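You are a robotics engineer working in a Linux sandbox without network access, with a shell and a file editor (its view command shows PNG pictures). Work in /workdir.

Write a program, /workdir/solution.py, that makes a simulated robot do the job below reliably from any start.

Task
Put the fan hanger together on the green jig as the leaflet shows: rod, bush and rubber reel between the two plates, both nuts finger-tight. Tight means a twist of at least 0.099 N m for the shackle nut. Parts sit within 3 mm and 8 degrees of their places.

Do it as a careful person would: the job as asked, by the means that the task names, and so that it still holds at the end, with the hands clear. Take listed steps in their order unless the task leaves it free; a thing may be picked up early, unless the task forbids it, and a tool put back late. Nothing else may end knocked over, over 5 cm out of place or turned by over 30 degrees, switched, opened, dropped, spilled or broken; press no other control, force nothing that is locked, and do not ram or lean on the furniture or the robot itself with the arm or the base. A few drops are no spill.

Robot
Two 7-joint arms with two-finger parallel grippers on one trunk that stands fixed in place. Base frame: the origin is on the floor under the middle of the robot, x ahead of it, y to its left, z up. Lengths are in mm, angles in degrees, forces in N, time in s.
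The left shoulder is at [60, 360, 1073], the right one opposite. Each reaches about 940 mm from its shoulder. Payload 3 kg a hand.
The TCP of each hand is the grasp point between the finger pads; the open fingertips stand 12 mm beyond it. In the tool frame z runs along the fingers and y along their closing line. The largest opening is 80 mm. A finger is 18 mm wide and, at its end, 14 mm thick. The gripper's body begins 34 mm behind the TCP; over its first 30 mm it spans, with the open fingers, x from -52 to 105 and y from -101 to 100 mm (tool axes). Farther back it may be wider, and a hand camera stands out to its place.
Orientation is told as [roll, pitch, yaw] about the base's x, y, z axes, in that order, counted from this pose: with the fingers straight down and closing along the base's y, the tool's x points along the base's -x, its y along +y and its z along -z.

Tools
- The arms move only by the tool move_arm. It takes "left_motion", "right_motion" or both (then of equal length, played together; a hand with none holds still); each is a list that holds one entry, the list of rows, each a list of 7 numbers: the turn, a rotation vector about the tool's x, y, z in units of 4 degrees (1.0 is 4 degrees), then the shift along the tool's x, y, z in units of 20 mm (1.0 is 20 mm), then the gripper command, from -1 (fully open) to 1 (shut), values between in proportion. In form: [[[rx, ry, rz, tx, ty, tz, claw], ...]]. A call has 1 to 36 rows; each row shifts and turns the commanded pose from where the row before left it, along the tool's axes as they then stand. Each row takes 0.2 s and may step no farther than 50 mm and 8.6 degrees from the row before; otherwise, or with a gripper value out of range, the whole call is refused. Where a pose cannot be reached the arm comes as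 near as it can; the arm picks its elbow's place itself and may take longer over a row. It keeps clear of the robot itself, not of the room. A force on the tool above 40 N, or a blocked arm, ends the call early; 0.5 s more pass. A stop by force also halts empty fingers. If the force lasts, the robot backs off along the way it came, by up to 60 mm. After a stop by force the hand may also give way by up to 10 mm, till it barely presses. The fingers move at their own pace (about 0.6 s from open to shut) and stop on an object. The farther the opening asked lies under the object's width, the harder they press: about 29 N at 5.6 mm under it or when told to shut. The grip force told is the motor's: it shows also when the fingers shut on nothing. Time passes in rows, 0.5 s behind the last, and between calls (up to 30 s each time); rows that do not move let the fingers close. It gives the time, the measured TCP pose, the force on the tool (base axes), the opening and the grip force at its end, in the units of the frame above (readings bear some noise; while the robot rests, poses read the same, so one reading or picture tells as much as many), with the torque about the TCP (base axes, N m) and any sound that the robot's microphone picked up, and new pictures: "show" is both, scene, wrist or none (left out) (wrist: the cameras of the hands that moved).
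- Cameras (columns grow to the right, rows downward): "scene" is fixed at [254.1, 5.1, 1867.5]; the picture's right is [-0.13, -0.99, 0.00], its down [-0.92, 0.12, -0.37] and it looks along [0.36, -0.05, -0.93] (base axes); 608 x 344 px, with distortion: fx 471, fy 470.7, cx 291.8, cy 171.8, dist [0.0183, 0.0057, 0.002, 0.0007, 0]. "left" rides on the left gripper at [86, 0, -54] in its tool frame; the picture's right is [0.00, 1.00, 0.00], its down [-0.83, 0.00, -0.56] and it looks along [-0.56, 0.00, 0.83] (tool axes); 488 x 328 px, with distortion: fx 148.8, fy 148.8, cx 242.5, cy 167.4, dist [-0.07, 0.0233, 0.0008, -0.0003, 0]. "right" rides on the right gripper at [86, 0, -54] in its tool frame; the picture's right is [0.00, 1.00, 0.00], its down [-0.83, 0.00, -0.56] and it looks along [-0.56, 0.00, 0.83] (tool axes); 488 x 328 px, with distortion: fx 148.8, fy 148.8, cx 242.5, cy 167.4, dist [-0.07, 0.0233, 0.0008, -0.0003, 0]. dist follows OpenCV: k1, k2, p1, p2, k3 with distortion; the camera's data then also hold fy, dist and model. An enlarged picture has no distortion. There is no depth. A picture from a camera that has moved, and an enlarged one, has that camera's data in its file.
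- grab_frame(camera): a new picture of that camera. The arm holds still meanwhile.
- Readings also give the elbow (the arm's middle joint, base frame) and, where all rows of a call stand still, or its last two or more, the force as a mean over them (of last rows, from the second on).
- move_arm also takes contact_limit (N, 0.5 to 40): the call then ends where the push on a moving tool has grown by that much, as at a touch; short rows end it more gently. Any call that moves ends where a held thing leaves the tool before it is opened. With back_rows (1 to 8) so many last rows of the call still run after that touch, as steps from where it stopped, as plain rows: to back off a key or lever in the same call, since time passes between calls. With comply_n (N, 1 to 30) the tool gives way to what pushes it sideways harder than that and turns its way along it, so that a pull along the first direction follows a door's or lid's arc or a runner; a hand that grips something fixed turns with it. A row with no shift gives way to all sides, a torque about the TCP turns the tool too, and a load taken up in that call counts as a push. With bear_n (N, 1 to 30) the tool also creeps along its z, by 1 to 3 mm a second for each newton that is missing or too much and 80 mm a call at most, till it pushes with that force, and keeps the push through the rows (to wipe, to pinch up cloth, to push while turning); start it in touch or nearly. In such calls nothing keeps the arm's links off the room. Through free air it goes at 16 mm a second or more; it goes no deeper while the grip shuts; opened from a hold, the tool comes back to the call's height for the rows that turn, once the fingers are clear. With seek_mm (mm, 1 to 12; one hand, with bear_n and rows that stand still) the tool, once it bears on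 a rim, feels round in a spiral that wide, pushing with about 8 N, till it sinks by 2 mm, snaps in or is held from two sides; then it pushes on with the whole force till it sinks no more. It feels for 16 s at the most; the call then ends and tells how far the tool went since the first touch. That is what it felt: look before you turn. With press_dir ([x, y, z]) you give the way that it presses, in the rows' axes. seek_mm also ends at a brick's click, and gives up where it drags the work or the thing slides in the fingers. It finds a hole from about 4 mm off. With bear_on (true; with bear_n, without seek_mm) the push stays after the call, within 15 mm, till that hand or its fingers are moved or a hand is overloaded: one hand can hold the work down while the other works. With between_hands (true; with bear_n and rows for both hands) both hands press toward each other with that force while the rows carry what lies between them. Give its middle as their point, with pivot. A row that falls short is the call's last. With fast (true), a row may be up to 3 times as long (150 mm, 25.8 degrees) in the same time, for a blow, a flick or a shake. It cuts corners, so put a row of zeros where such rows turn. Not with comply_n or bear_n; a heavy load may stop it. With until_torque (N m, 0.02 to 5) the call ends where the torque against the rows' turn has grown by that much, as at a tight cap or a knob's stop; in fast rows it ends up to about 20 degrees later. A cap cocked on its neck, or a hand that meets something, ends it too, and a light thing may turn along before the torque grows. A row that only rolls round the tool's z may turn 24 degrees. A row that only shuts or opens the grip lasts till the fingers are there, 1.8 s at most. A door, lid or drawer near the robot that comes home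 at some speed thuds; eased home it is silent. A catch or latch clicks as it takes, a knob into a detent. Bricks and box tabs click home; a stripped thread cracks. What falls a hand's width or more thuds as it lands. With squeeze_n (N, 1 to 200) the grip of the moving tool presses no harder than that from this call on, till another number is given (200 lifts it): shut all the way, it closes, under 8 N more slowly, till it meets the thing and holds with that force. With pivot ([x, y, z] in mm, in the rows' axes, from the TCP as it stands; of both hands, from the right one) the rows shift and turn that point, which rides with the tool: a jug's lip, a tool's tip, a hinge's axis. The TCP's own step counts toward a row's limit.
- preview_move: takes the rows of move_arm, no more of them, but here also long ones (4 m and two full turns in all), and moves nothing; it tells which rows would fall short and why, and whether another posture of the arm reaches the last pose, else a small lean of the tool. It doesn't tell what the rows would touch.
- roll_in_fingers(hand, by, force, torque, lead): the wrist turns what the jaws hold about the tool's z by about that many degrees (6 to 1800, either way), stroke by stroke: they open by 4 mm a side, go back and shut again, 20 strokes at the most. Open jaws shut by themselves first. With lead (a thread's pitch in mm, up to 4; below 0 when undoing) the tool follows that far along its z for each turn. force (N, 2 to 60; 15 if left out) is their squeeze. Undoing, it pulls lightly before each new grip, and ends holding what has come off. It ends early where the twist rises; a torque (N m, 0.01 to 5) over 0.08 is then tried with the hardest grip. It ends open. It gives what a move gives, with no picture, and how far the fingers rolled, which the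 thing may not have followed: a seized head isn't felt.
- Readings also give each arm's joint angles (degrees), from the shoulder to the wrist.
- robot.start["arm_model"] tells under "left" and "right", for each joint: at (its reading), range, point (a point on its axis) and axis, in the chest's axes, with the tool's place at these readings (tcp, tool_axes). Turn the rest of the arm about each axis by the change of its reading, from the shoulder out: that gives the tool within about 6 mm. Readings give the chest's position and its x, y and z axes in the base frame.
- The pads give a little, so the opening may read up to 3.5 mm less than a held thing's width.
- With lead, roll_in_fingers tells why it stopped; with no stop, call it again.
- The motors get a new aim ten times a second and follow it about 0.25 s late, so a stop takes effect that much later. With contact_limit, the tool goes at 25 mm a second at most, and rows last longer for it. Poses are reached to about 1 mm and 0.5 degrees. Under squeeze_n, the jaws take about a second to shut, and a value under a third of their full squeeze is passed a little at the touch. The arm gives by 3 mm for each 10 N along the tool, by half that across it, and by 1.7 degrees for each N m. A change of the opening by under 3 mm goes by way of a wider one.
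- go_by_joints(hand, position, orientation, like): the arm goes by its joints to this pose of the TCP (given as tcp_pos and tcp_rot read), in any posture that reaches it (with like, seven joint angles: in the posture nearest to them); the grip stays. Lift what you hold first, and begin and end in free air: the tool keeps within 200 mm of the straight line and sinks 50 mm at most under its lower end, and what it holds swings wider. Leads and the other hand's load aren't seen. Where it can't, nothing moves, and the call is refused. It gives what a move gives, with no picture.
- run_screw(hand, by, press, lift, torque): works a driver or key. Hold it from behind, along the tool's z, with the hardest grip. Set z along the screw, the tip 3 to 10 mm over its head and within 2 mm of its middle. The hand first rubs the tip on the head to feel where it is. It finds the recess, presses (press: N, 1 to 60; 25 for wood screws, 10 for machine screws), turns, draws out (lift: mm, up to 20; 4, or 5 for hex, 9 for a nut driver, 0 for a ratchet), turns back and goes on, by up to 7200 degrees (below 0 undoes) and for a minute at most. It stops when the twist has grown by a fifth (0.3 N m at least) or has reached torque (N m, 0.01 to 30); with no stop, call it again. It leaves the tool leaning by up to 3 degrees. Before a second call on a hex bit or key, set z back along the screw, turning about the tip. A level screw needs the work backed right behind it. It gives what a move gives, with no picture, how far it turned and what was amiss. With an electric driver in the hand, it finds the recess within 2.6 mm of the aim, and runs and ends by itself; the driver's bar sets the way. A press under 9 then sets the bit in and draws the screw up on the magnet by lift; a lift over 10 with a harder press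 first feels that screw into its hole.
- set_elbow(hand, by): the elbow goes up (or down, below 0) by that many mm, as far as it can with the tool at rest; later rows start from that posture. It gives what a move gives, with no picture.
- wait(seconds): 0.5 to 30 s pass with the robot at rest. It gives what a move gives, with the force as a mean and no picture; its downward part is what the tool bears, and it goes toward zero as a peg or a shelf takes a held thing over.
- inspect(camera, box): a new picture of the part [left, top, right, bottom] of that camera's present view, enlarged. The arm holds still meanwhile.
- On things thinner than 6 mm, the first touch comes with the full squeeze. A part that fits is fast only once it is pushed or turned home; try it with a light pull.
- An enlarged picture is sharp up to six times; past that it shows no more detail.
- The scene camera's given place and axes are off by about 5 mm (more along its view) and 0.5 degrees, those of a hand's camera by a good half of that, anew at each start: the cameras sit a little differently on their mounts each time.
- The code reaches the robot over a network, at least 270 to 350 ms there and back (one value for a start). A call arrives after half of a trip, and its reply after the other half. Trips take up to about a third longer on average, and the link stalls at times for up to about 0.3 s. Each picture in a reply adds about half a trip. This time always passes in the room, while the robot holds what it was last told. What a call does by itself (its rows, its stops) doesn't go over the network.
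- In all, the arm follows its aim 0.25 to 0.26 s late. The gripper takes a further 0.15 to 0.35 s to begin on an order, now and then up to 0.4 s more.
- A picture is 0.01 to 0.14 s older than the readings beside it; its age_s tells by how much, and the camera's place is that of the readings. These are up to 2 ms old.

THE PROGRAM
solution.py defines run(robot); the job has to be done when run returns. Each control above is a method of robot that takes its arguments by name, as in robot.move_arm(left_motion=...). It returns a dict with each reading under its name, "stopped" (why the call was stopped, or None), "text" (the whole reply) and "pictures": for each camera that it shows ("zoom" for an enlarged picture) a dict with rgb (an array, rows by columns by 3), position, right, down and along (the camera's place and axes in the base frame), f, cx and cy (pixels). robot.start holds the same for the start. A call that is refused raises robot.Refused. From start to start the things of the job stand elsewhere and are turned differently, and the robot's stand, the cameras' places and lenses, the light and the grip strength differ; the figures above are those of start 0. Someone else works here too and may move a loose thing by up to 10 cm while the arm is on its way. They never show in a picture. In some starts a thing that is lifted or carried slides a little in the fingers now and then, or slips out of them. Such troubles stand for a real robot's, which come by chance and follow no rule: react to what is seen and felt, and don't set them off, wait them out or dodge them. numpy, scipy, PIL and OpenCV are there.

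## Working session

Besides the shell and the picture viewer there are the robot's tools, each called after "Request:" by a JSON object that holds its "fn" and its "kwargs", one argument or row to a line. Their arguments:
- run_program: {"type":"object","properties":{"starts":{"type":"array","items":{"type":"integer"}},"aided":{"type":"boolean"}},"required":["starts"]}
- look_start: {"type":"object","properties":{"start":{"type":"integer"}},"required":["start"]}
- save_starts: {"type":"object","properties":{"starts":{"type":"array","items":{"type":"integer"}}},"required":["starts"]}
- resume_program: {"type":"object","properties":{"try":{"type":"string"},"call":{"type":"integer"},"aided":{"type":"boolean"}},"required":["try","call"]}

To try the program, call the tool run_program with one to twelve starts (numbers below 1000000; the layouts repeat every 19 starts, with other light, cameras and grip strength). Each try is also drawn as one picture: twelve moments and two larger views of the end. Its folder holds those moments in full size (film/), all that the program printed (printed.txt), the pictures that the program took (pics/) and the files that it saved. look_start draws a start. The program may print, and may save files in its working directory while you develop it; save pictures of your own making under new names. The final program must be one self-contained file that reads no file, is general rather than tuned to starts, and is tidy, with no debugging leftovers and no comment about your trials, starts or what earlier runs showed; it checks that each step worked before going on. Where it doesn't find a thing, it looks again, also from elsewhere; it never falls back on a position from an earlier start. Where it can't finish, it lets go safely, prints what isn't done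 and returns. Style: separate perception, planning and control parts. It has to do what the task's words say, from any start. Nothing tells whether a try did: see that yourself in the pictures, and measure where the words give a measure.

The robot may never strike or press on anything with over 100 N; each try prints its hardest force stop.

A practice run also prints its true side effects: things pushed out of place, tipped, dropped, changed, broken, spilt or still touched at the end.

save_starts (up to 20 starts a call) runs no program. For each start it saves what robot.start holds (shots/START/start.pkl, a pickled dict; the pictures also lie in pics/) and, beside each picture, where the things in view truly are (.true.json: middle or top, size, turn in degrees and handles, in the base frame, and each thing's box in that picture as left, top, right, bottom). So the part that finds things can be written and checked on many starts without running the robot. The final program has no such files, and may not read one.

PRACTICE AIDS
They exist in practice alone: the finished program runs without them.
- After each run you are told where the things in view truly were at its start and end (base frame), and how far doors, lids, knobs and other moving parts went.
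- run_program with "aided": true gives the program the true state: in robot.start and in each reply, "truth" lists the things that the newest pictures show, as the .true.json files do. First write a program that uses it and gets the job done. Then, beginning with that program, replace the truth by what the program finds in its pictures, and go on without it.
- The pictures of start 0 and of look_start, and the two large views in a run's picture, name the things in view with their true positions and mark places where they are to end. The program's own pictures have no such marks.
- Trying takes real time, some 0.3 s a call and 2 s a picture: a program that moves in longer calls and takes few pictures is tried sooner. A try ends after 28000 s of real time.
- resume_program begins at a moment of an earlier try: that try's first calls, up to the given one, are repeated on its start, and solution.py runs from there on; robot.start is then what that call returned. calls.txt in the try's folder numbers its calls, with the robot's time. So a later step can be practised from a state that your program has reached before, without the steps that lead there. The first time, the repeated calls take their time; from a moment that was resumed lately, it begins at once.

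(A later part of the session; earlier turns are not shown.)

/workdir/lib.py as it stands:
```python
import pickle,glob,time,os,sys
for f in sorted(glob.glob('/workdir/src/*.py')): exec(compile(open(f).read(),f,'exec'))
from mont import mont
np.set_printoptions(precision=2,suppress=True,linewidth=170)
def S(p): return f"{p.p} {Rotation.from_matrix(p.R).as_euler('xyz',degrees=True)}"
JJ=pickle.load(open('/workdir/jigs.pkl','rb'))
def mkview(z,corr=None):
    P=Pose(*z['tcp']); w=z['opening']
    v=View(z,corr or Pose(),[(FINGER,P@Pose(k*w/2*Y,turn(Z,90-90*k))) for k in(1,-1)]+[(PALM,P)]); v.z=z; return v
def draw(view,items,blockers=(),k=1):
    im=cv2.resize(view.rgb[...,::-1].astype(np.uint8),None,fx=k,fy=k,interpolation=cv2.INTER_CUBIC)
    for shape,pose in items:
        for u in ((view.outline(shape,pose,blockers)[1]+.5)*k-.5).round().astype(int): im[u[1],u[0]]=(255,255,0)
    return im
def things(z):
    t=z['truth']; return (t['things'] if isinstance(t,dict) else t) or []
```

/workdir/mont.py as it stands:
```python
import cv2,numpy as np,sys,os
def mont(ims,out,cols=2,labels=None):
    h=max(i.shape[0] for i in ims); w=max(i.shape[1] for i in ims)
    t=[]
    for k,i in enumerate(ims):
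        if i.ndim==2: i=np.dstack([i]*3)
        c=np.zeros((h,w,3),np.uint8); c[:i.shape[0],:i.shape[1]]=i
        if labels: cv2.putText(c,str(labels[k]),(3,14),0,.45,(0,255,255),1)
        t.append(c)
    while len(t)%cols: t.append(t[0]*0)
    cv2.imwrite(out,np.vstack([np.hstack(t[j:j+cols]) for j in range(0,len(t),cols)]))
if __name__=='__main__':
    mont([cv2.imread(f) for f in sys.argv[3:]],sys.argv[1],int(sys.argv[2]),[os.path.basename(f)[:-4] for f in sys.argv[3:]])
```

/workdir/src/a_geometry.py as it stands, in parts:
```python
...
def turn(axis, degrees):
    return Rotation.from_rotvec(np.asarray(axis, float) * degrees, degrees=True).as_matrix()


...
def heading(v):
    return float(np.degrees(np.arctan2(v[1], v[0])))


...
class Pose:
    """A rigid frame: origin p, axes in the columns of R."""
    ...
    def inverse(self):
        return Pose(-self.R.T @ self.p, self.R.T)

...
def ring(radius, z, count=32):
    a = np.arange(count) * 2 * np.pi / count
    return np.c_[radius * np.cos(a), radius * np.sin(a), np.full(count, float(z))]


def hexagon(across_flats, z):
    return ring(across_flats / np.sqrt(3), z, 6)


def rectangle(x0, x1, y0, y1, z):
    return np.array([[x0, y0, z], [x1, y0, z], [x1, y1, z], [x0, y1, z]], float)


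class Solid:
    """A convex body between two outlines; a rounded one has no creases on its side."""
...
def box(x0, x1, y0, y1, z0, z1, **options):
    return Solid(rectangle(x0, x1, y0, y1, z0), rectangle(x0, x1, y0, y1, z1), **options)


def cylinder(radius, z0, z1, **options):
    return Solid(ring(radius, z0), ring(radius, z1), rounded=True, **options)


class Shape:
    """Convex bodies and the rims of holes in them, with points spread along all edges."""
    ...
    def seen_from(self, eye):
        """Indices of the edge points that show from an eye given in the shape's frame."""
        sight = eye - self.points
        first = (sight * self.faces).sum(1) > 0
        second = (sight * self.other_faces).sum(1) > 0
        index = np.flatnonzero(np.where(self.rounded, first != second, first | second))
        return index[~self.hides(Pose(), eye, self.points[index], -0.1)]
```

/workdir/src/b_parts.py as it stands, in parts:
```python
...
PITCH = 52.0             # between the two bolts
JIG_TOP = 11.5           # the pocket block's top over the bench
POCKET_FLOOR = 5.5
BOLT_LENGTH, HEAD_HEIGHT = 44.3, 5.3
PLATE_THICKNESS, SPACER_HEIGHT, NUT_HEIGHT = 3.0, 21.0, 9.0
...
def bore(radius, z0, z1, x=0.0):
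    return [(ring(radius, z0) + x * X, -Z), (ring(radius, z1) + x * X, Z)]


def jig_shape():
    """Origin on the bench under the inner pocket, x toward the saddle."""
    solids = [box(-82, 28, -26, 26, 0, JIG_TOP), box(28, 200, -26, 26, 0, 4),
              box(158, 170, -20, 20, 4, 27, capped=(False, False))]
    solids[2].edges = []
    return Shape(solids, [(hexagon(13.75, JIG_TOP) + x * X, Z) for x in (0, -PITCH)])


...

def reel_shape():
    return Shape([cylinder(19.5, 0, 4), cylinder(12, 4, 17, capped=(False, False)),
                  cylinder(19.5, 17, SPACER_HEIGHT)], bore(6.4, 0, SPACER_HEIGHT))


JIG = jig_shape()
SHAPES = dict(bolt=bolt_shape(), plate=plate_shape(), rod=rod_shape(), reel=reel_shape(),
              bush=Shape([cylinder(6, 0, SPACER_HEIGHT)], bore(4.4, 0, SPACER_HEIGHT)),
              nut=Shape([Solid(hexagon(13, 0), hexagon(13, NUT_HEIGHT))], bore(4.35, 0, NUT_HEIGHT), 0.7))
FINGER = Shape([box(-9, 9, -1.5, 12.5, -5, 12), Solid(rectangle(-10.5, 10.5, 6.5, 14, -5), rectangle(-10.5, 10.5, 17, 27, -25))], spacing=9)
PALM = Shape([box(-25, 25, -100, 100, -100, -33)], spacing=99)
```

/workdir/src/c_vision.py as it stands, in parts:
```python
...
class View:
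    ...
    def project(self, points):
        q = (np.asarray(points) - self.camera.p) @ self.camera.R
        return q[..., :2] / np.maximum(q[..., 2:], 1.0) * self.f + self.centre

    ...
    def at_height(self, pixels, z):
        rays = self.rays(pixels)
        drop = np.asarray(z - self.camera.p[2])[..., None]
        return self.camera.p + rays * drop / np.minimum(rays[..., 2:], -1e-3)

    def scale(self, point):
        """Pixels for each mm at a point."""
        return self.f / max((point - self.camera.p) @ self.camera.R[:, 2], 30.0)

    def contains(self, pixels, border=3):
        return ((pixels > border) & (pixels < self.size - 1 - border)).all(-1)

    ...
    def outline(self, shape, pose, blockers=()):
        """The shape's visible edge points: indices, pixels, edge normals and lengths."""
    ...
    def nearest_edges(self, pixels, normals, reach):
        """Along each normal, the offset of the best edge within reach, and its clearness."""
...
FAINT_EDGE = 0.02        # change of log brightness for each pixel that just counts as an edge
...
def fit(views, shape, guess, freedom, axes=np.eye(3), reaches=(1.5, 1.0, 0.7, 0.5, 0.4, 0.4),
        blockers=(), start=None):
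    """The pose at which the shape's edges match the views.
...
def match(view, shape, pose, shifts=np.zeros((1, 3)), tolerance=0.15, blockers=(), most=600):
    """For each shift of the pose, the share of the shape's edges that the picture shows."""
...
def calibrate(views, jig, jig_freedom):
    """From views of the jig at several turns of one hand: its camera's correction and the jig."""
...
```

View /workdir/v/a.png

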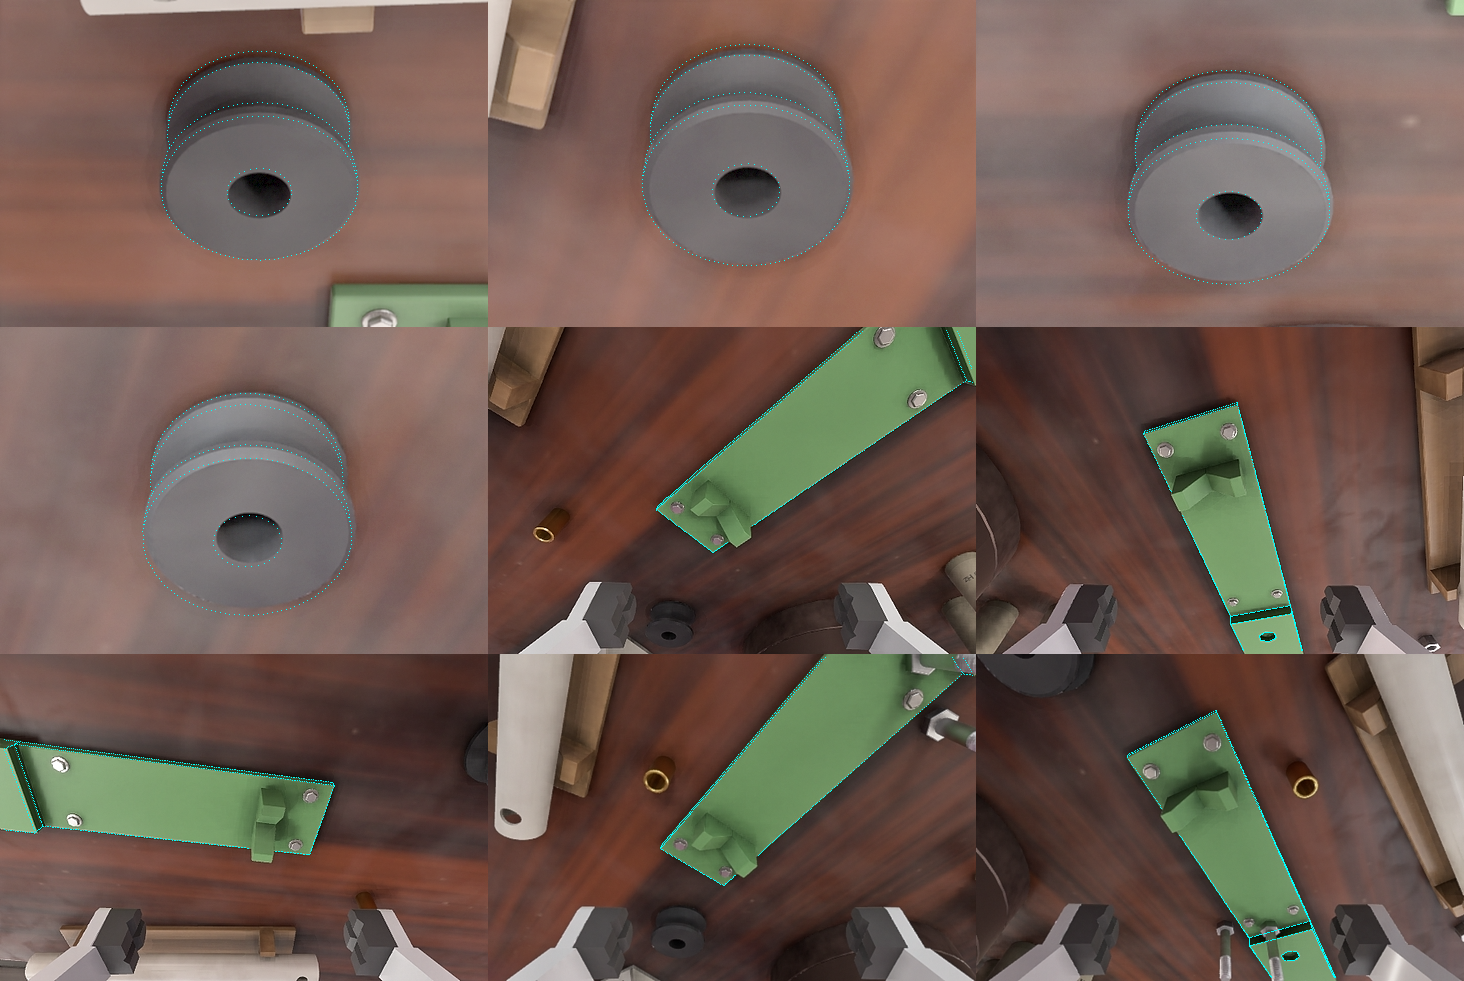

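```bash
cd /workdir && cat > t10.py <<'E'
from lib import *
import lib
def jig_p(p):
    x0,x1,w,top,L,w2,h,af=p
    solids=[box(x0,x1,-w,w,0,top),box(x1,L,-w2,w2,0,h),box(160,174,-24,24,4,34)]
    solids[2].edges=[]
    return Shape(solids,[(hexagon(af,top)+x*X,Z) for x in (0,-PITCH)])
def resid(v,sh,P,reach):
    i,px,n,l=v.outline(sh,P); mm=1/np.array([v.scale(q) for q in P(sh.points[i])]); r=max(reach/np.median(mm),2)
    o,c=v.nearest_edges(px,n,r); return i,o*mm,c,n,mm
p=np.array([-82,28,26,11.5,200,26,4,13.75])
for L in (200,198):
  p[4]=L; lib.JIG=JIG=jig_p(p)
  for s in (0,3,4,5,7,10,12,15):
    o=pickle.load(open(f'runs/013_start{s}/out.pkl','rb')); out=f'{s}'
    for h in('left','right'):
        J=Pose([*JJ[s],800],turn(Z,-90))
        vs=[mkview(z) for z in o if z['hand']==h and z['tag']=='cal']
        c,j=calibrate(vs,J,[8,8,2]); out+=f" | {(j.p-J.p)[:2]} {heading(j.R[:,0]):.2f} {c.p} x={J.inverse()(vs[0].z['tcp'][0])[0]:.0f}"
    print(out)
E
python3 t10.py; cat t2.py | head -40
```

```text
0 | [0.12 0.28] -89.91 [-0.93 -1.21  8.88] x=-25 | [-0.34  1.83] -90.05 [-0.26 -3.15 -5.09] x=152
3 | [0.04 0.25] -90.11 [ 0.53 -3.72  2.63] x=-30 | [-0.05  0.46] -89.64 [-0.34 -2.71 -2.67] x=-27
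4 | [1.09 0.12] -90.21 [ 3.26  0.4  -1.82] x=55 | [0.31 0.27] -89.83 [-2.29  2.01  1.53] x=33
5 | [-0.38 -0.25] -90.31 [ 2.33 -0.09 -5.99] x=-33 | [0.85 1.34] -90.11 [-0.9   1.53  0.83] x=147
7 | [ 0.07 -0.03] -89.89 [ 0.28  0.06 -6.13] x=-32 | [0.06 0.46] -90.37 [-0.84 -2.6   4.43] x=-32
10 | [0.4  0.76] -90.05 [1.01 0.96 9.02] x=-27 | [-0.23  0.94] -89.89 [1.78 0.57 1.37] x=-25
12 | [-0.52  0.13] -89.89 [ 0.23  1.36 -1.2 ] x=-37 | [ 0.14 -0.31] -90.05 [-1.67 -2.44 -1.9 ] x=-33
15 | [-0.14 -0.22] -90.22 [ 2.91 -2.91  2.31] x=-23 | [0.29 0.25] -90.06 [-0.02  0.24 -7.03] x=-21
0 | [0.12 0.28] -89.91 [-0.93 -1.21  8.88] x=-25 | [-0.58  0.15] -89.96 [ 0.09 -2.56 -4.51] x=152
3 | [0.04 0.25] -90.11 [ 0.53 -3.72  2.63] x=-30 | [-0.05  0.46] -89.64 [-0.34 -2.71 -2.67] x=-27
4 | [ 0.29 -0.34] -90.16 [ 3.33  0.37 -0.73] x=55 | [0.31 0.27] -89.83 [-2.29  2.01  1.53] x=33
5 | [-0.38 -0.25] -90.31 [ 2.33 -0.09 -5.99] x=-33 | [0.79 0.09] -90.12 [-0.86  1.43  2.02] x=147
7 | [ 0.07 -0.03] -89.89 [ 0.28  0.06 -6.13] x=-32 | [0.06 0.46] -90.37 [-0.84 -2.6   4.43] x=-32
10 | [0.4  0.76] -90.05 [1.01 0.96 9.02] x=-27 | [-0.23  0.94] -89.89 [1.78 0.57 1.37] x=-25
12 | [-0.52  0.13] -89.89 [ 0.23  1.36 -1.2 ] x=-37 | [ 0.14 -0.31] -90.05 [-1.67 -2.44 -1.9 ] x=-33
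15 | [-0.14 -0.22] -90.22 [ 2.91 -2.91  2.31] x=-23 | [0.29 0.25] -90.06 [-0.02  0.24 -7.03] x=-21
exec(open('src/a_geometry.py').read())
import pickle
from scipy.optimize import least_squares
from mont import mont
np.set_printoptions(precision=2,suppress=True,linewidth=150)
def cam(z):
    A=np.array([z['right'],z['down'],z['along']]).T
    return Pose(z['position'],Rotation.from_matrix(A).as_matrix())
def proj(z,C,P,fs=1):
    q=C.inverse()(P); return q[:,:2]/q[:,2:]*z['f']*fs+[z['cx'],z['cy']]
def find(z,uv,n,w):
    if 'im' not in z: z['im']=cv2.GaussianBlur(z['rgb'].astype(np.float32),(0,0),.7)
    s=np.arange(-w-1,w+1.01,.5); t=np.c_[-n[:,1],n[:,0]]
    prof=0
    for k in(-1.5,0,1.5):
        q=(uv[:,None]+s[None,:,None]*n[:,None]+k*t[:,None]).astype(np.float32)
        prof=prof+cv2.remap(z['im'],q[...,0],q[...,1],cv2.INTER_LINEAR,borderMode=cv2.BORDER_REPLICATE)/3
    g=np.linalg.norm(prof[:,2:]-prof[:,:-2],axis=2); s=s[1:-1]
    pk=(g[:,1:-1]>=g[:,:-2])&(g[:,1:-1]>g[:,2:])
    sc=pk*np.sqrt(g[:,1:-1])*np.exp(-.5*(s[1:-1]/(.6*w))**2); k=sc.argmax(1)+1; r=np.arange(len(uv))
    a,b,c=g[r,k-1],g[r,k],g[r,k+1]
    off=s[k]+.25*(a-c)/np.minimum(a-2*b+c,-1e-6)
    h,wd=z['rgb'].shape[:2]
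    ok=(sc.max(1)>0)&(b>5)&(uv[:,0]>3)&(uv[:,1]>3)&(uv[:,0]<wd-3)&(uv[:,1]<h-3)
    return off,ok
def fitall(zs,build,x0,cal,names,free_cal=False,ws=(14,10,6,4,3,2.5,2.5),perview=0,out='v/a.png',cols=3,usetcp=False):
    """build(x)->(shape,pose); the edge count must stay constant: use raw edges"""
    nx=len(x0); x=np.r_[x0,cal,np.zeros(3*len(zs))]
    M0=Pose(*zs[0]['tcp']).inverse()@cam(zs[0])
    def cams(x): return [((Pose(*z['tcp'])@M0) if usetcp else cam(z)).nudged(x[nx:nx+6]).shifted(x[nx+7+3*i:nx+10+3*i]) for i,z in enumerate(zs)]
    fr=list(range(nx))+(list(range(nx,nx+(7 if free_cal==2 else 6))) if free_cal else [])+(list(range(nx+7,len(x))) if perview else [])
    for it,w in enumerate(ws):
        solids,rims,pose=build(x[:nx]); sh=Shape(solids,rims,.8)
        def ends(solids,rims):
            e=[(a,b) for s in solids for a,b,*_ in s.edges]
            for o,_ in rims: e+=list(zip(o,np.roll(o,-1,0)))
            return np.array(e)
        E=ends(solids,rims); cnt=[max(1,round(np.linalg.norm(b-a)/.8)) for a,b in E]
        ei=np.repeat(np.arange(len(E)),cnt); fr_=np.concatenate([(np.arange(c)+.5)/c for c in cnt])[:,None]
        obs=[]
```

```bash
cd /workdir && sed -i 's/box(28, 200, -26/box(28, 198, -26/; s/box(158, 170, -20, 20, 4, 27/box(160, 174, -24, 24, 4, 34/' src/b_parts.py && cat > t11.py <<'E'
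from lib import *
hole=Shape([cylinder(19,0,21,capped=(False,False))],bore(6.3,0,21)); 
hole.lengths[hole.rounded]=1e-6
V=[];cal={}
for s in (0,3,4,5,7,10,12,15):
    o=pickle.load(open(f'runs/013_start{s}/out.pkl','rb'))
    J=Pose([*JJ[s],800],turn(Z,-90))
    for h in('left','right'):
        vs=[mkview(z) for z in o if z['hand']==h and z['tag']=='cal']
        c,j=calibrate(vs,J,[8,8,2]); cal[s,h]=(c.p,c.R)
    for z in o:
        if z['tag']=='reel':
            v=mkview(z,c); r=[x for x in things(z) if x['name'].endswith('reel')][0]['centre']
            P=fit([v],hole,Pose([*r[:2],800]),[3,3,0,0,0,0]); V.append((v,P)); print(s,P.p[:2]-r[:2],match(v,hole,P))
pickle.dump(cal,open('cal13.pkl','wb'))
rs=np.arange(5,21.01,.2); zs=np.arange(-1,22.01,.25); M=np.zeros((3,len(zs),len(rs)))
for v,P in V:
    gx,gy=(cv2.Sobel(v.tone,-1,*o,scale=1/8) for o in((1,0),(0,1))); g=np.sqrt((gx**2+gy**2).sum(2))
    a0=np.radians(heading(v.camera.p-P.p))
    for k,(lo,hi) in enumerate(((0,45),(55,100),(110,180))):
        a=np.radians(np.r_[np.linspace(lo,hi,20),-np.linspace(lo,hi,20)])+a0
        pts=np.zeros((len(zs),len(rs),40,3)); pts[...,0]=rs[None,:,None]*np.cos(a); pts[...,1]=rs[None,:,None]*np.sin(a); pts[...,2]=zs[:,None,None]
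        u=v.project(pts.reshape(-1,40,3)+P.p).astype(np.float32)
        M[k]+=np.sqrt(cv2.remap(g,u,None,1)).mean(1).reshape(len(zs),len(rs))
M-=np.percentile(M,20); M/=np.percentile(M,99)
im=cv2.resize((np.clip(M,0,1)*255).astype(np.uint8).transpose(1,2,0)[::-1],None,fx=8,fy=10)
for r in range(5,22): cv2.putText(im,str(r),(int((r-5)*40)+4,12),0,.4,(255,255,255)); im[::6,int((r-5)*40)+4]=255
for z in range(0,22): cv2.putText(im,str(z),(0,int((22-z)*40)+5),0,.4,(255,255,255)); im[int((22-z)*40)+5,::6]=255
cv2.imwrite('v/a.png',im)
E
python3 t11.py
```

```text
0 [-0.76 -0.13] [0.98]
0 [-0.82 -0.29] [0.97]
3 [-0.25  1.02] [0.98]
3 [0.06 0.85] [0.95]
4 [0.94 0.06] [0.98]
4 [ 1.14 -0.1 ] [0.95]
5 [ 0.69 -0.32] [0.98]
5 [ 0.87 -0.13] [0.96]
7 [-0.32  0.41] [0.94]
7 [-0.11  1.1 ] [0.91]
10 [0.22 0.66] [0.97]
10 [0.32 0.59] [0.94]
12 [-0.29  0.37] [0.98]
12 [-0.05  0.64] [0.86]
15 [ 0.42 -0.06] [0.98]
15 [ 0.6  -0.09] [0.96]
```

View /workdir/v/a.png

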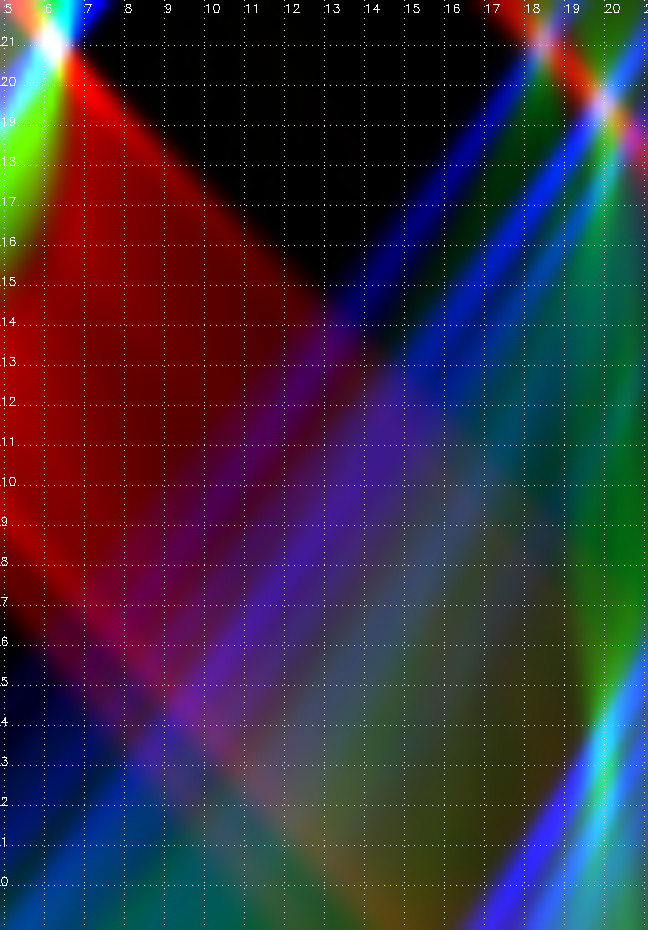

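```bash
cd /workdir && python3 - <<'E'
s=open('src/b_parts.py').read()
a=s.index('def reel_shape'); b=s.index('JIG = jig_shape')
s=s[:a]+'''def reel_shape():
    """Origin in the middle of the underside; both flanges have a chamfer outside."""
    top = SPACER_HEIGHT
    return Shape([Solid(ring(18.5, 0), ring(20, 1.5), True, (True, False)), cylinder(20, 1.5, 3.5),
                  cylinder(12, 3.5, top - 3.5, capped=(False, False)),
                  cylinder(20, top - 3.5, top - 1.5),
                  Solid(ring(20, top - 1.5), ring(18.5, top), True, (False, True))],
                 bore(6.3, 0, top))


'''+s[b:]
s=s.replace('POCKET_FLOOR = 5.5','POCKET_FLOOR = 7.4')
open('src/b_parts.py','w').write(s)
E
cat > t12.py <<'E'
from lib import *
def edge_directions(tone,blur,faint=FAINT_EDGE):
    gx, gy = (cv2.Sobel(tone, -1, *order, scale=1 / 8) for order in ((1, 0), (0, 1)))
    mean=np.full((1,3),1/3)
    xx, yy, xy = (cv2.GaussianBlur(cv2.transform(a * b,mean), (0, 0), blur) for a, b in ((gx, gx), (gy, gy), (gx, gy)))
    total = xx + yy + faint ** 2 / max(blur, 1.0)
    return np.dstack([(xx - yy) / total, 2 * xy / total])
class Plan:
    def __init__(s,views,mid,half,step=1.25):
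        s.views=views; s.step=step; s.low=np.array(mid[:2])-half; s.size=tuple((2*np.array(half)/step).astype(int)); s.cache={}
    def warp(s,view,im,z):
        K=np.array([[view.f,0,view.centre[0]],[0,view.f,view.centre[1]],[0,0,1]])
        H=K@view.camera.R.T@np.column_stack([s.step*X,s.step*Y,[*s.low,z]-view.camera.p])
        return cv2.warpPerspective(im,H,s.size,flags=cv2.INTER_LINEAR|cv2.WARP_INVERSE_MAP)
    def edges(s,z):
        if z not in s.cache:
            tot=0;n=0
            for v in s.views:
                m=cv2.erode(s.warp(v,np.ones(v.rgb.shape[:2],np.float32),z),np.ones((7,7)))[...,None]
                tot=tot+edge_directions(s.warp(v,v.tone,z),.5,.03)*m; n=n+m
            s.cache[z]=tot/(n+.3)
        return s.cache[z]
    def suggest(s,shape,rest,yaws,count):
        i=shape.seen_from(rest.inverse()(rest.p+1e4*Z)); p=rest(shape.points[i]); t=shape.tangents[i]@rest.R.T; l=shape.lengths[i]
        z=round(np.median(p[:,2])); k=abs(p[:,2]-z)<3; p,t,l=p[k],t[k],l[k]
        F=s.edges(z); r=int(np.hypot(p[:,0],p[:,1]).max()/s.step)+3; best=np.full(F.shape[:2],-1,np.float32); by=best*0
        for yaw in yaws:
            R=turn(Z,yaw); u=((p@R.T)[:,:2]/s.step+r).round().astype(int); tx,ty,_=(t@R.T).T
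            ker=np.zeros((2*r+1,2*r+1,2),np.float32); np.add.at(ker,(u[:,1],u[:,0]),np.c_[ty*ty-tx*tx,-2*tx*ty]*l[:,None]/l.sum())
            sc=sum(cv2.filter2D(F[...,c],-1,ker[...,c],borderType=cv2.BORDER_CONSTANT) for c in(0,1))
            by[sc>best]=yaw; best=np.maximum(best,sc)
        pk=np.argwhere((best==ndimage.maximum_filter(best,9))&(best>.15)); pk=pk[np.argsort(-best[tuple(pk.T)])][:count]
        return [(best[a,b],Pose([*(s.low+s.step*np.array([b,a])),0],turn(Z,by[a,b]))@rest) for a,b in pk]
R=lambda z,M=np.eye(3):Pose([0,0,800+z],M)
H=dict(nut=('nut',R(0),range(0,60,20)),bolt=('bolt',R(0),range(0,60,20)),bolt4=('bolt',R(4),range(0,60,20)),boltl=('bolt',R(6.7,turn(X,94)),range(0,360,6)),bush=('bush',R(0),[0]),bushl=('bush',R(6,turn(X,90)),range(0,180,12)),reel=('reel',R(0),[0]),plate=('plate',R(16),range(0,180,4)),rod=('rod',R(25.7),np.arange(0,180,1.5)))
cal=pickle.load(open('cal13.pkl','rb'))
for s in map(int,sys.argv[1:]):
    o=pickle.load(open(f'runs/013_start{s}/out.pkl','rb'))
    vs=[mkview(z,Pose(*cal[s,z['hand']])) for z in o if z['tag']=='wide']
    T={(x['name'].split()[-1],tuple(x['centre'])) for z in o for x in things(z)}
    pl=Plan(vs,JJ[s]+[-40,0],(230,480)); print('START',s)
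    for name,(kind,rest,yaws) in H.items():
        t0=time.time(); sh=SHAPES[kind]; sg=pl.suggest(sh,rest,yaws,12); t1=time.time(); out=[]
        for rank,(sc,P) in enumerate(sg):
            c=P((sh.corners.min(0)+sh.corners.max(0))/2)
            w=sorted([v for v in vs if v.contains(v.project(c),15)],key=lambda v:np.linalg.norm(v.camera.p-c))[:4]
            if not w: continue
            P=fit(w,sh,P,[3,3,0,0,0,10],reaches=(2,1.5,1))
            m=np.mean([match(v,sh,P)[0] for v in w])
            near=[n for n,q in T if np.linalg.norm(c[:2]-q[:2])<5 and n not in('board','rest')]
            out.append((m,f"{m:.2f}/{sc:.2f}#{rank}"+('*' if kind in near else f'({near[0]})' if near else str((c[:2]-JJ[s]).astype(int)).replace('  ',' '))))
        print(f' {name} {t1-t0:.1f}+{time.time()-t1:.1f}s',' '.join(x[1] for x in sorted(out)[::-1][:5]))
E
python3 t12.py 3 5 7 15
```

```text
START 3
 nut 0.2+0.3s 0.80/0.79#0* 0.77/0.77#1* 0.54/0.43#5(bolt) 0.50/0.51#2[0 0] 0.49/0.45#4[ 25 221]
 bolt 0.2+0.2s 0.70/0.56#2* 0.52/0.71#0(nut) 0.46/0.47#3* 0.44/0.69#1(nut) 0.24/0.30#9[ 2 51]
 bolt4 0.1+0.2s 0.62/0.51#4* 0.52/0.77#0(nut) 0.47/0.34#9[100 -41] 0.44/0.75#1(nut) 0.29/0.58#2[0 0]
 boltl 2.3+0.2s 0.41/0.51#0[ 59 188] 0.39/0.51#1[ -9 -459] 0.37/0.51#3[-150 -132] 0.37/0.48#9[ 13 -358] 0.36/0.51#2[-150 -131]
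 bush 0.2+0.1s 0.72/0.71#1* 0.62/0.82#0(reel) 0.57/0.60#3[-70 198] 0.54/0.61#2[-57 148] 0.51/0.56#5[ 17 217]
 bushl 0.3+0.1s 0.26/0.58#1[-79 173] 0.26/0.54#11[ -7 -434] 0.17/0.56#6[ 7 194] 0.14/0.54#10[ 11 175] 0.13/0.54#9[ -9 -450]
 reel 0.2+0.4s 0.83/0.70#0* 0.44/0.43#1[ 28 170] 0.31/0.23#11[-72 191] 0.30/0.25#3[165 287] 0.29/0.24#6[ 17 218]
 plate 1.5+0.2s 0.89/0.75#0* 0.84/0.72#1* 0.50/0.42#7(rod) 0.50/0.42#6[-111 -78] 0.50/0.42#8[-130 -126]
 rod 3.8+0.4s 0.97/0.88#0* 0.50/0.50#3[-188 -188] 0.47/0.50#2[-103 -110] 0.47/0.56#1[-142 -93] 0.46/0.47#6[-192 -260]
START 5
 nut 0.2+0.4s 0.81/0.79#0* 0.71/0.79#1* 0.47/0.45#5[ 15 238] 0.46/0.50#2[ 1 51] 0.44/0.48#3[ 1 -1]
 bolt 0.2+0.2s 0.56/0.67#0(nut) 0.45/0.46#2* 0.37/0.64#1(nut) 0.24/0.36#5[ 3 50] 0.21/0.40#3[ -18 -187]
 bolt4 0.1+0.2s 0.56/0.76#0(nut) 0.44/0.38#7* 0.44/0.35#8* 0.37/0.75#1(nut) 0.28/0.57#2[ 1 51]
 boltl 2.2+0.2s 0.42/0.51#9[-202 294] 0.40/0.53#5[-137 -79] 0.40/0.58#1[-122 -147] 0.37/0.57#4[-126 -126] 0.37/0.51#8[-202 302]
 bush 0.1+0.1s 0.72/0.72#1* 0.63/0.86#0(reel) 0.58/0.68#2[-80 220] 0.56/0.64#6[-68 170] 0.53/0.67#3[-36 228]
 bushl 0.3+0.1s 0.23/0.54#10[ -9 -435] 0.15/0.58#7[-90 199] 0.15/0.60#5[-117 -167] 0.15/0.61#0[-121 -152] 0.14/0.61#1[-122 -146]
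 reel 0.2+0.5s 0.79/0.68#0* 0.36/0.35#2[ 8 236] 0.35/0.36#1[ 18 188] 0.34/0.31#4[ 7 245] 0.32/0.32#3[ 20 180]
 plate 1.5+0.2s 0.89/0.81#1* 0.89/0.82#0* 0.57/0.42#8[ 12 205] 0.57/0.42#7[ 10 218] 0.53/0.47#2[-110 -121]
 rod 3.0+0.3s 0.97/0.89#0* 0.51/0.48#5[-188 -185] 0.50/0.48#4[111 363] 0.49/0.47#7[-188 -150] 0.49/0.51#3[ 91 363]
START 7
 nut 0.2+0.3s 0.79/0.84#0* 0.76/0.81#1* 0.50/0.45#6(bolt) 0.48/0.51#2[ 1 51] 0.46/0.51#3[1 0]
 bolt 0.2+0.2s 0.63/0.55#2* 0.52/0.64#1(nut) 0.42/0.66#0(nut) 0.24/0.40#3[ -18 -187] 0.23/0.36#5[ 3 51]
 bolt4 0.1+0.2s 0.59/0.50#6* 0.56/0.81#0(nut) 0.43/0.78#1(nut) 0.29/0.63#2[ 1 52] 0.27/0.59#3[1 0]
 boltl 3.1+0.2s 0.67/0.65#0* 0.51/0.56#4* 0.40/0.55#9[-158 -208] 0.39/0.56#6[-165 -118] 0.38/0.55#10[-159 -190]
 bush 0.1+0.1s 0.74/0.75#1* 0.55/0.82#0(reel) 0.55/0.69#2[-30 248] 0.51/0.66#5[-15 198] 0.48/0.67#4[ 12 262]
 bushl 0.3+0.1s 0.25/0.52#8[ -10 -431] 0.23/0.52#6[ -10 -434] 0.20/0.58#1[-122 -153] 0.17/0.53#3[ -11 -448] 0.14/0.52#5[ 13 -347]
 reel 0.1+0.4s 0.79/0.61#0* 0.40/0.24#6[ 50 -233] 0.37/0.35#1[ 70 226] 0.35/0.31#2[ 56 272] 0.29/0.25#5[ 65 241]
 plate 1.8+0.2s 0.90/0.84#0* 0.89/0.80#1* 0.60/0.41#11[ 62 242] 0.49/0.41#9[-217 -197] 0.49/0.41#10[-217 -171]
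 rod 3.2+0.3s 0.96/0.90#0* 0.52/0.45#7[110 363] 0.50/0.44#11[-195 190] 0.49/0.49#3[-188 -182] 0.48/0.44#8[-196 245]
START 15
 nut 0.2+0.3s 0.80/0.77#1* 0.79/0.80#0* 0.52/0.56#3[ 1 52] 0.51/0.56#2[1 0] 0.44/0.40#7[ -18 -186]
 bolt 0.2+0.3s 0.64/0.44#2* 0.54/0.71#1(nut) 0.51/0.41#3* 0.49/0.73#0(nut) 0.27/0.36#8[ 2 -1]
 bolt4 0.1+0.3s 0.52/0.74#1(nut) 0.48/0.78#0(nut) 0.31/0.66#3[1 0] 0.30/0.67#2[ 1 52] 0.20/0.36#10[ -15 -307]
 boltl 2.9+0.3s 0.40/0.51#6[ -12 -459] 0.39/0.52#2[ -88 -139] 0.38/0.52#0[ -89 -136] 0.36/0.51#7[ -92 -115] 0.35/0.50#11[-32 47]
 bush 0.1+0.2s 0.72/0.72#1* 0.59/0.82#0(reel) 0.55/0.58#2[-35 177] 0.49/0.54#5[ 13 225] 0.45/0.42#8[ -12 -162]
 bushl 0.3+0.2s 0.31/0.63#1[ -86 -146] 0.28/0.58#9[-111 -14] 0.21/0.59#6[-97 -82] 0.19/0.58#10[ -80 -180] 0.15/0.60#4[-101 -64]
 reel 0.1+0.4s 0.76/0.58#0* 0.39/0.34#1[ 55 170] 0.35/0.29#3[-38 185] 0.32/0.31#2[ 58 218] 0.30/0.23#7[  1 -163]
 plate 1.9+0.3s 0.92/0.77#0* 0.77/0.67#1* 0.58/0.48#6[-93 -16] 0.55/0.48#4[-83 -70] 0.55/0.49#2[-82 -77]
 rod 3.8+0.3s 0.97/0.91#0* 0.52/0.50#4[-51 -87] 0.52/0.50#6[-188 -185] 0.50/0.56#2[-61 -90] 0.49/0.48#8[-188 -228]
```

```bash
cd /workdir && cat > t13.py <<'E'
from lib import *
def plane_map(view,z,k=1.):
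    K=np.array([[view.f,0,view.centre[0]],[0,view.f,view.centre[1]],[0,0,1]])
    return np.diag([k,k,1])@K@view.camera.R.T@np.column_stack([X,Y,z*Z-view.camera.p])
def surface_points(views,win=7,thr=.7):
    grey=[cv2.pyrDown(v.tone.mean(2)) for v in views]
    grey=[g-cv2.GaussianBlur(g,(0,0),4) for g in grey]
    pix=np.dstack(np.meshgrid(*[2.*np.arange(n) for n in grey[0].shape[::-1]]))
    mean=lambda a:cv2.blur(a,(win,win))
    top=np.mean([v.camera.p[2] for v in views]); levels=top-1/np.linspace(1/(top-785),1/100,110); Hs=[]
    for i,v in enumerate(views):
        others=sorted(range(len(views)),key=lambda j:np.linalg.norm(views[j].camera.p-v.camera.p))[1:4]
        a=grey[i]; ma=mean(a); va=mean(a*a)-ma*ma; sc=[]
        for z in levels:
            back=np.linalg.inv(plane_map(v,z,.5)); c=[]
            for j in others:
                b=cv2.warpPerspective(grey[j],plane_map(views[j],z,.5)@back,a.shape[::-1],flags=cv2.INTER_LINEAR|cv2.WARP_INVERSE_MAP)
                mb=mean(b); c.append(2*(mean(a*b)-ma*mb)/(va+mean(b*b)-mb*mb+1e-4))
            sc.append((c[0]+c[1]+c[2]-np.minimum(np.minimum(c[0],c[1]),c[2]))/2)
        sc=np.array(sc); Hs.append(np.where(sc.max(0)>thr,levels[sc.argmax(0)],np.nan).astype(np.float32))
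    out=[]
    for v,h in zip(views,Hs):
        p=v.at_height(pix,np.nan_to_num(h)); n=0
        for w,g in zip(views,Hs):
            n=n+(abs(cv2.remap(g,(w.project(p)/2).astype(np.float32),None,cv2.INTER_NEAREST)-h)<4)
        out.append(p[n>=3])
    return np.vstack(out),Hs
cal=pickle.load(open('cal13.pkl','rb')); ims=[]
for s in map(int,sys.argv[1:]):
    o=pickle.load(open(f'runs/013_start{s}/out.pkl','rb'))
    vs=[mkview(z,Pose(*cal[s,z['hand']])) for z in o if z['tag']=='wide']
    t=time.time(); P,Hs=surface_points(vs,7,.55); print(time.time()-t,len(P))
    c,n=np.unique((P//6).astype(int),axis=0,return_counts=True); P=(c[n>=3]+.5)*6
    im=np.zeros((560,1200,3),np.uint8)
    for p in P[np.argsort(P[:,2])]:
        col=cv2.applyColorMap(np.uint8([[np.clip((p[2]-790)*1.4,0,255)]]),cv2.COLORMAP_TURBO)[0,0].tolist()
        u=int(600-(p[1]-JJ[s][1])),int(320-(p[0]-JJ[s][0])); cv2.rectangle(im,(u[0]-3,u[1]-3),(u[0]+2,u[1]+2),col,-1)
    cv2.circle(im,(600+213,320-205),86,(255,255,255)); cv2.circle(im,(600+68,320-165),14,(255,255,255))
    ims.append(cv2.resize(im,None,fx=.65,fy=.65,interpolation=cv2.INTER_AREA))
mont(ims,'v/a.png',2,sys.argv[1:])
E
python3 t13.py 0 3 4 7 10 15
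```

```text
3.0254061222076416 218789
2.1498162746429443 217593
2.111387252807617 222637
2.6982223987579346 216229
2.009403705596924 211758
2.0168116092681885 218301
```

View /workdir/v/a.png

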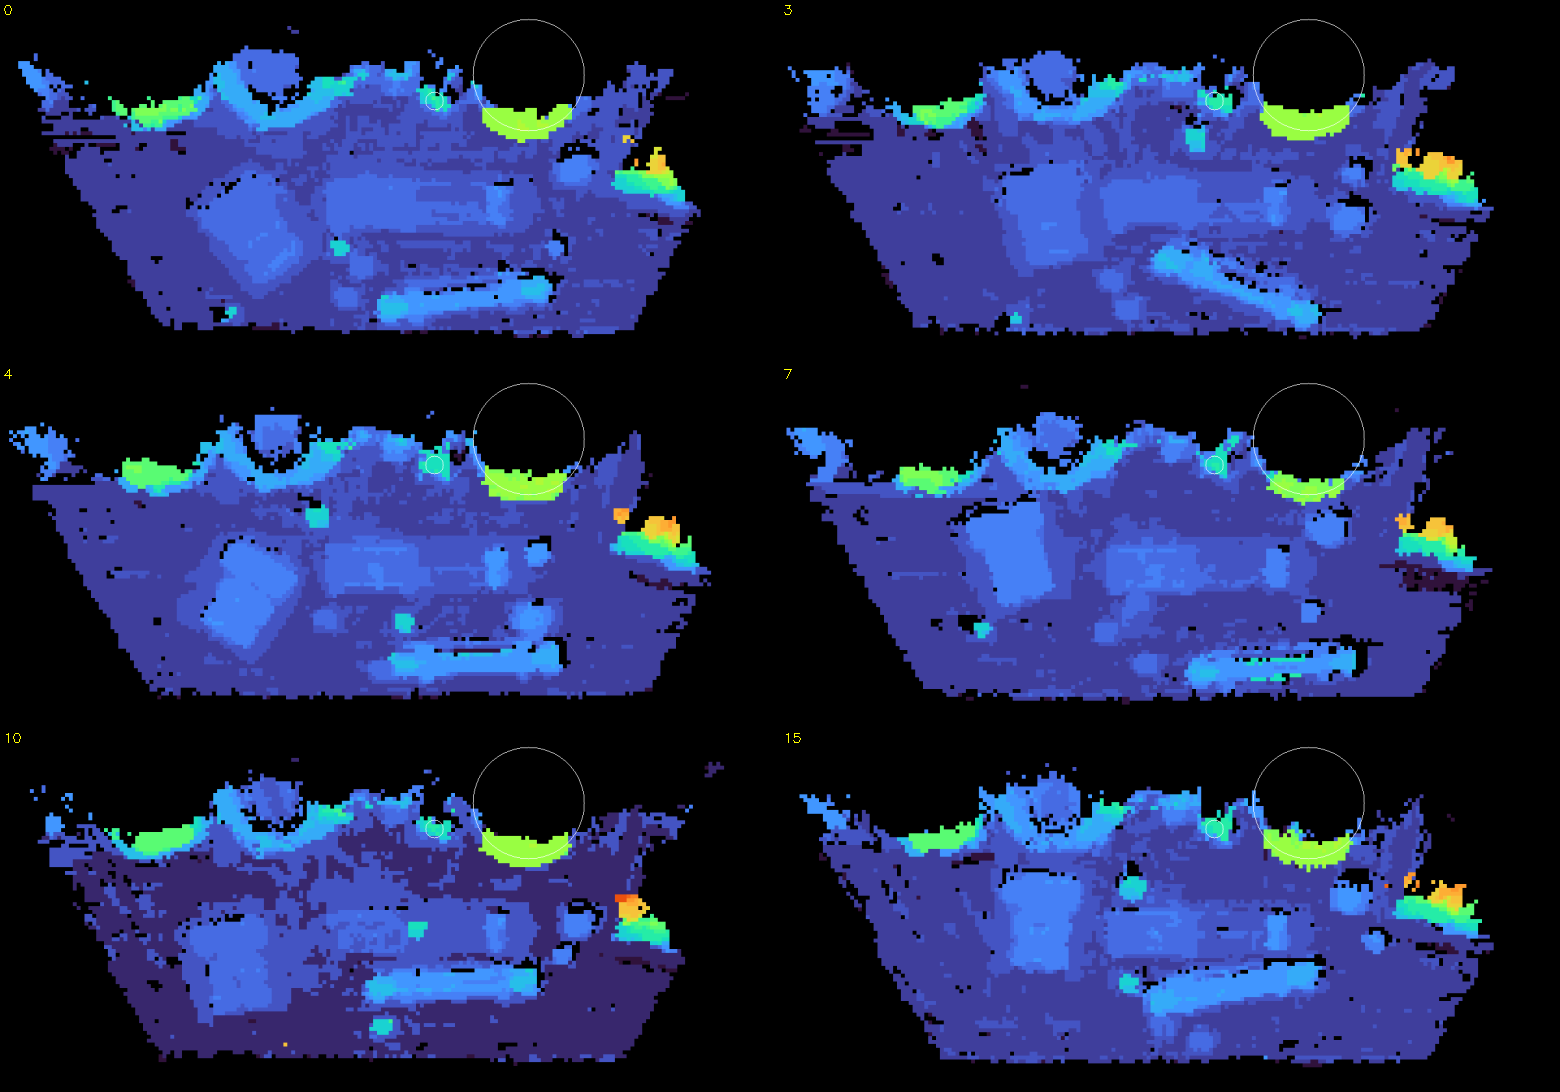

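```bash
cd /workdir && cat e4.py e5.py | cut -c1-260; grep -h -i "stopped\|leav" runs/*/printed.txt | cut -c1-200 | sort | uniq -c | sort -rn | head -5
```

```text
def prev(a,T):
    P=a.pose; rv=turn_vector(P.R.T@T.R); n=6; R=P.R; rows=[]
    for i in range(n):
        rows.append([float(x) for x in [*(rv/n/4),*(R.T@(T.p-P.p)/n/20),a.g]]); R=R@turn(rv/n,1)
    return a.r.preview_move(**{a.h+'_motion':[rows]})['text']
def run(robot):
    a,b,J=setup(robot)
    p=[599,214,800]
    a.go(Pose(np.array(p)+[5,0,85],tool(0)),quiet=1); a.go(Pose(np.array(p)+[5,0,60],tool(0)),rest=2,quiet=1)
    P=locate(a,'nut',p,range(-30,30,6),16,5); yaw=wrap(heading(P.R[:,0]),60); fr=(1,.3,1,1,3,1)
    H=pick(a,'nut',P,Pose(P(13.3*Z),tool(yaw)),26,12,5,fr)
    G=Pose(J([0,0,52]),turn(Z,heading(P.R[:,0])-yaw+60))
    H=insert(a,'nut',H,G,8,12,5,fr,lim=3); H=inhand(a,'nut',H,12,5,fr)
    N=a.pose@H; z=N.p[2]; yaw=wrap(heading(N.R[:,0])-60,60)+60
    def spin(deg,step=23,**kw):
        n=int(np.ceil(abs(deg)/step)); a.rows([[0,0,deg/n/4,0,0,max(deg,0)/n/360*1.25/20,a.g]]*n,**kw)
    a.grip(24)
    for i in range(11):
        t0=time.time()
        a.go(Pose([*J.p[:2],z+13.5],tool(yaw)),quiet=1); a.g=1; a.rows([[0]*6+[1]]); spin(240,until_torque=.09); a.rep(f'spin {time.time()-t0:.1f} z={z+13.5-1.25*240/360:.1f}'); z-=1.25*240/360
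        if a.last['stopped']: break
        a.g=1-24/40; a.rows([[0]*6+[a.g]]); spin(-240)
    a.look(G.p-5*Z,16,'roll'); a.tr('nut'); a.tr('bolt')
    for i in range(14):
        a.last=robot.wait(seconds=2); a.rep('w')
        if abs(a['ft_torque'][2])>.4: break
        spin(3)
    a.look(G.p-5*Z,16,'roll'); a.tr('nut'); a.tr('bolt')
    a.grip(30); a.go(a.pose.shifted(40*Z),10,rest=2,quiet=1); draw(a.look(J([-26,0,40]),40,'done'),[],'done'); a.tr('nut'); a.tr('plate'); a.tr('bolt')
    a.go(Pose([760,360,900],tool(0)),quiet=1)
    for zz in(815,865):
      for lean in (0,-10,-30):
        for d in (700,706,710,713,716,719,725):
            l=np.radians(-lean); dz=zz+207*np.cos(l)-88*np.sin(l)-1073; x=60+np.sqrt(d*d-dz*dz)+207*np.sin(l)+88*np.cos(l)
            t=prev(a,Pose([x,360,zz],tool(0,lean)))
            if 'every' not in t: print(zz,lean,d,round(x),t); break
    for x in (840,850,855,860,864): a.go(Pose([x,360,900],tool(0)),rest=2); print(a['joint angles'])
    save()
def prev(a,T):
    P=a.pose; rv=turn_vector(P.R.T@T.R); n=6; R=P.R; rows=[]
    for i in range(n):
        rows.append([float(x) for x in [*(rv/n/4),*(R.T@(T.p-P.p)/n/20),a.g]]); R=R@turn(rv/n,1)
    return a.r.preview_move(**{a.h+'_motion':[rows]})['text']
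def run(robot):
    a,b,J=setup(robot)
    p=[599,214,800]
    a.go(Pose(np.array(p)+[5,0,85],tool(0)),quiet=1); a.go(Pose(np.array(p)+[5,0,60],tool(0)),rest=2,quiet=1)
    P=locate(a,'nut',p,range(-30,30,6),16,5); yaw=wrap(heading(P.R[:,0]),60); fr=(1,.3,1,1,3,1)
    H=pick(a,'nut',P,Pose(P(13.3*Z),tool(yaw)),26,12,5,fr)
    G=Pose(J([0,0,52]),turn(Z,heading(P.R[:,0])-yaw+60))
    H=insert(a,'nut',H,G,8,12,5,fr,lim=3); H=inhand(a,'nut',H,12,5,fr)
    N=a.pose@H; z=N.p[2]; yaw=wrap(heading(N.R[:,0])-60,60)+60
    def spin(deg,step=23,**kw):
        n=int(np.ceil(abs(deg)/step)); a.rows([[0,0,deg/n/4,0,0,max(deg,0)/n/360*1.25/20,a.g]]*n,**kw)
    a.grip(24)
    for i in range(11):
        t0=time.time()
        a.go(Pose([*J.p[:2],z+13.5],tool(yaw)),quiet=1); a.g=1; a.rows([[0]*6+[1]]); spin(240,until_torque=.09); a.rep(f'spin {time.time()-t0:.1f} z={z+13.5-1.25*240/360:.1f}'); z-=1.25*240/360
        if a.last['stopped']: break
        a.g=1-24/40; a.rows([[0]*6+[a.g]]); spin(-240)
    a.look(G.p-5*Z,16,'roll'); a.tr('nut'); a.tr('bolt')
    print(a.last['text'])
    for q in (.08,.1,.12,.14,.16,.18,.2,.24,.28,.32,.4,.5):
        a.last=robot.wait(seconds=.5); a.rep('w')
        spin(30,step=3,until_torque=q); a.rep(f'q {q}')
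        if q in(.16,.28,.5): a.look(G.p-5*Z,16,'roll'); a.tr('nut'); a.tr('bolt')
    a.grip(30); a.go(a.pose.shifted(40*Z),10,rest=2,quiet=1); draw(a.look(J([-26,0,40]),40,'done'),[],'done'); a.tr('nut'); a.tr('plate'); a.tr('bolt')
    save()
      1 {'stopped': None, 'text': 'left hand would fall short: row 2 (row 2: the arm is stretched; short by 52.0 mm and 0.0 degrees; no clear posture reaches the last pose from here)', 'left hand would fall s
      1 {'stopped': None, 'text': 'every row is in reach', 'every row is in reach': '', 'truth': [{'name': 'white down rod', 'centre': [600.0, 36.0, 826.0], 'size': [230.0, 21.0, 21.0], 'yaw': -82.0, 'tilt': 
      1 stopped in row 4 (left hand): the torque grew by the amount asked; the commanded pose is now the measured one
      1 dict_keys(['stopped', 'text', 'taken', 'truth', 'pictures']) taken
      1 dict_keys(['stopped', 'text', '2.30 times; it has an f, cx and cy of its own', 'truth', 'pictures']) 2.30 times; it has an f, cx and cy of its own
```

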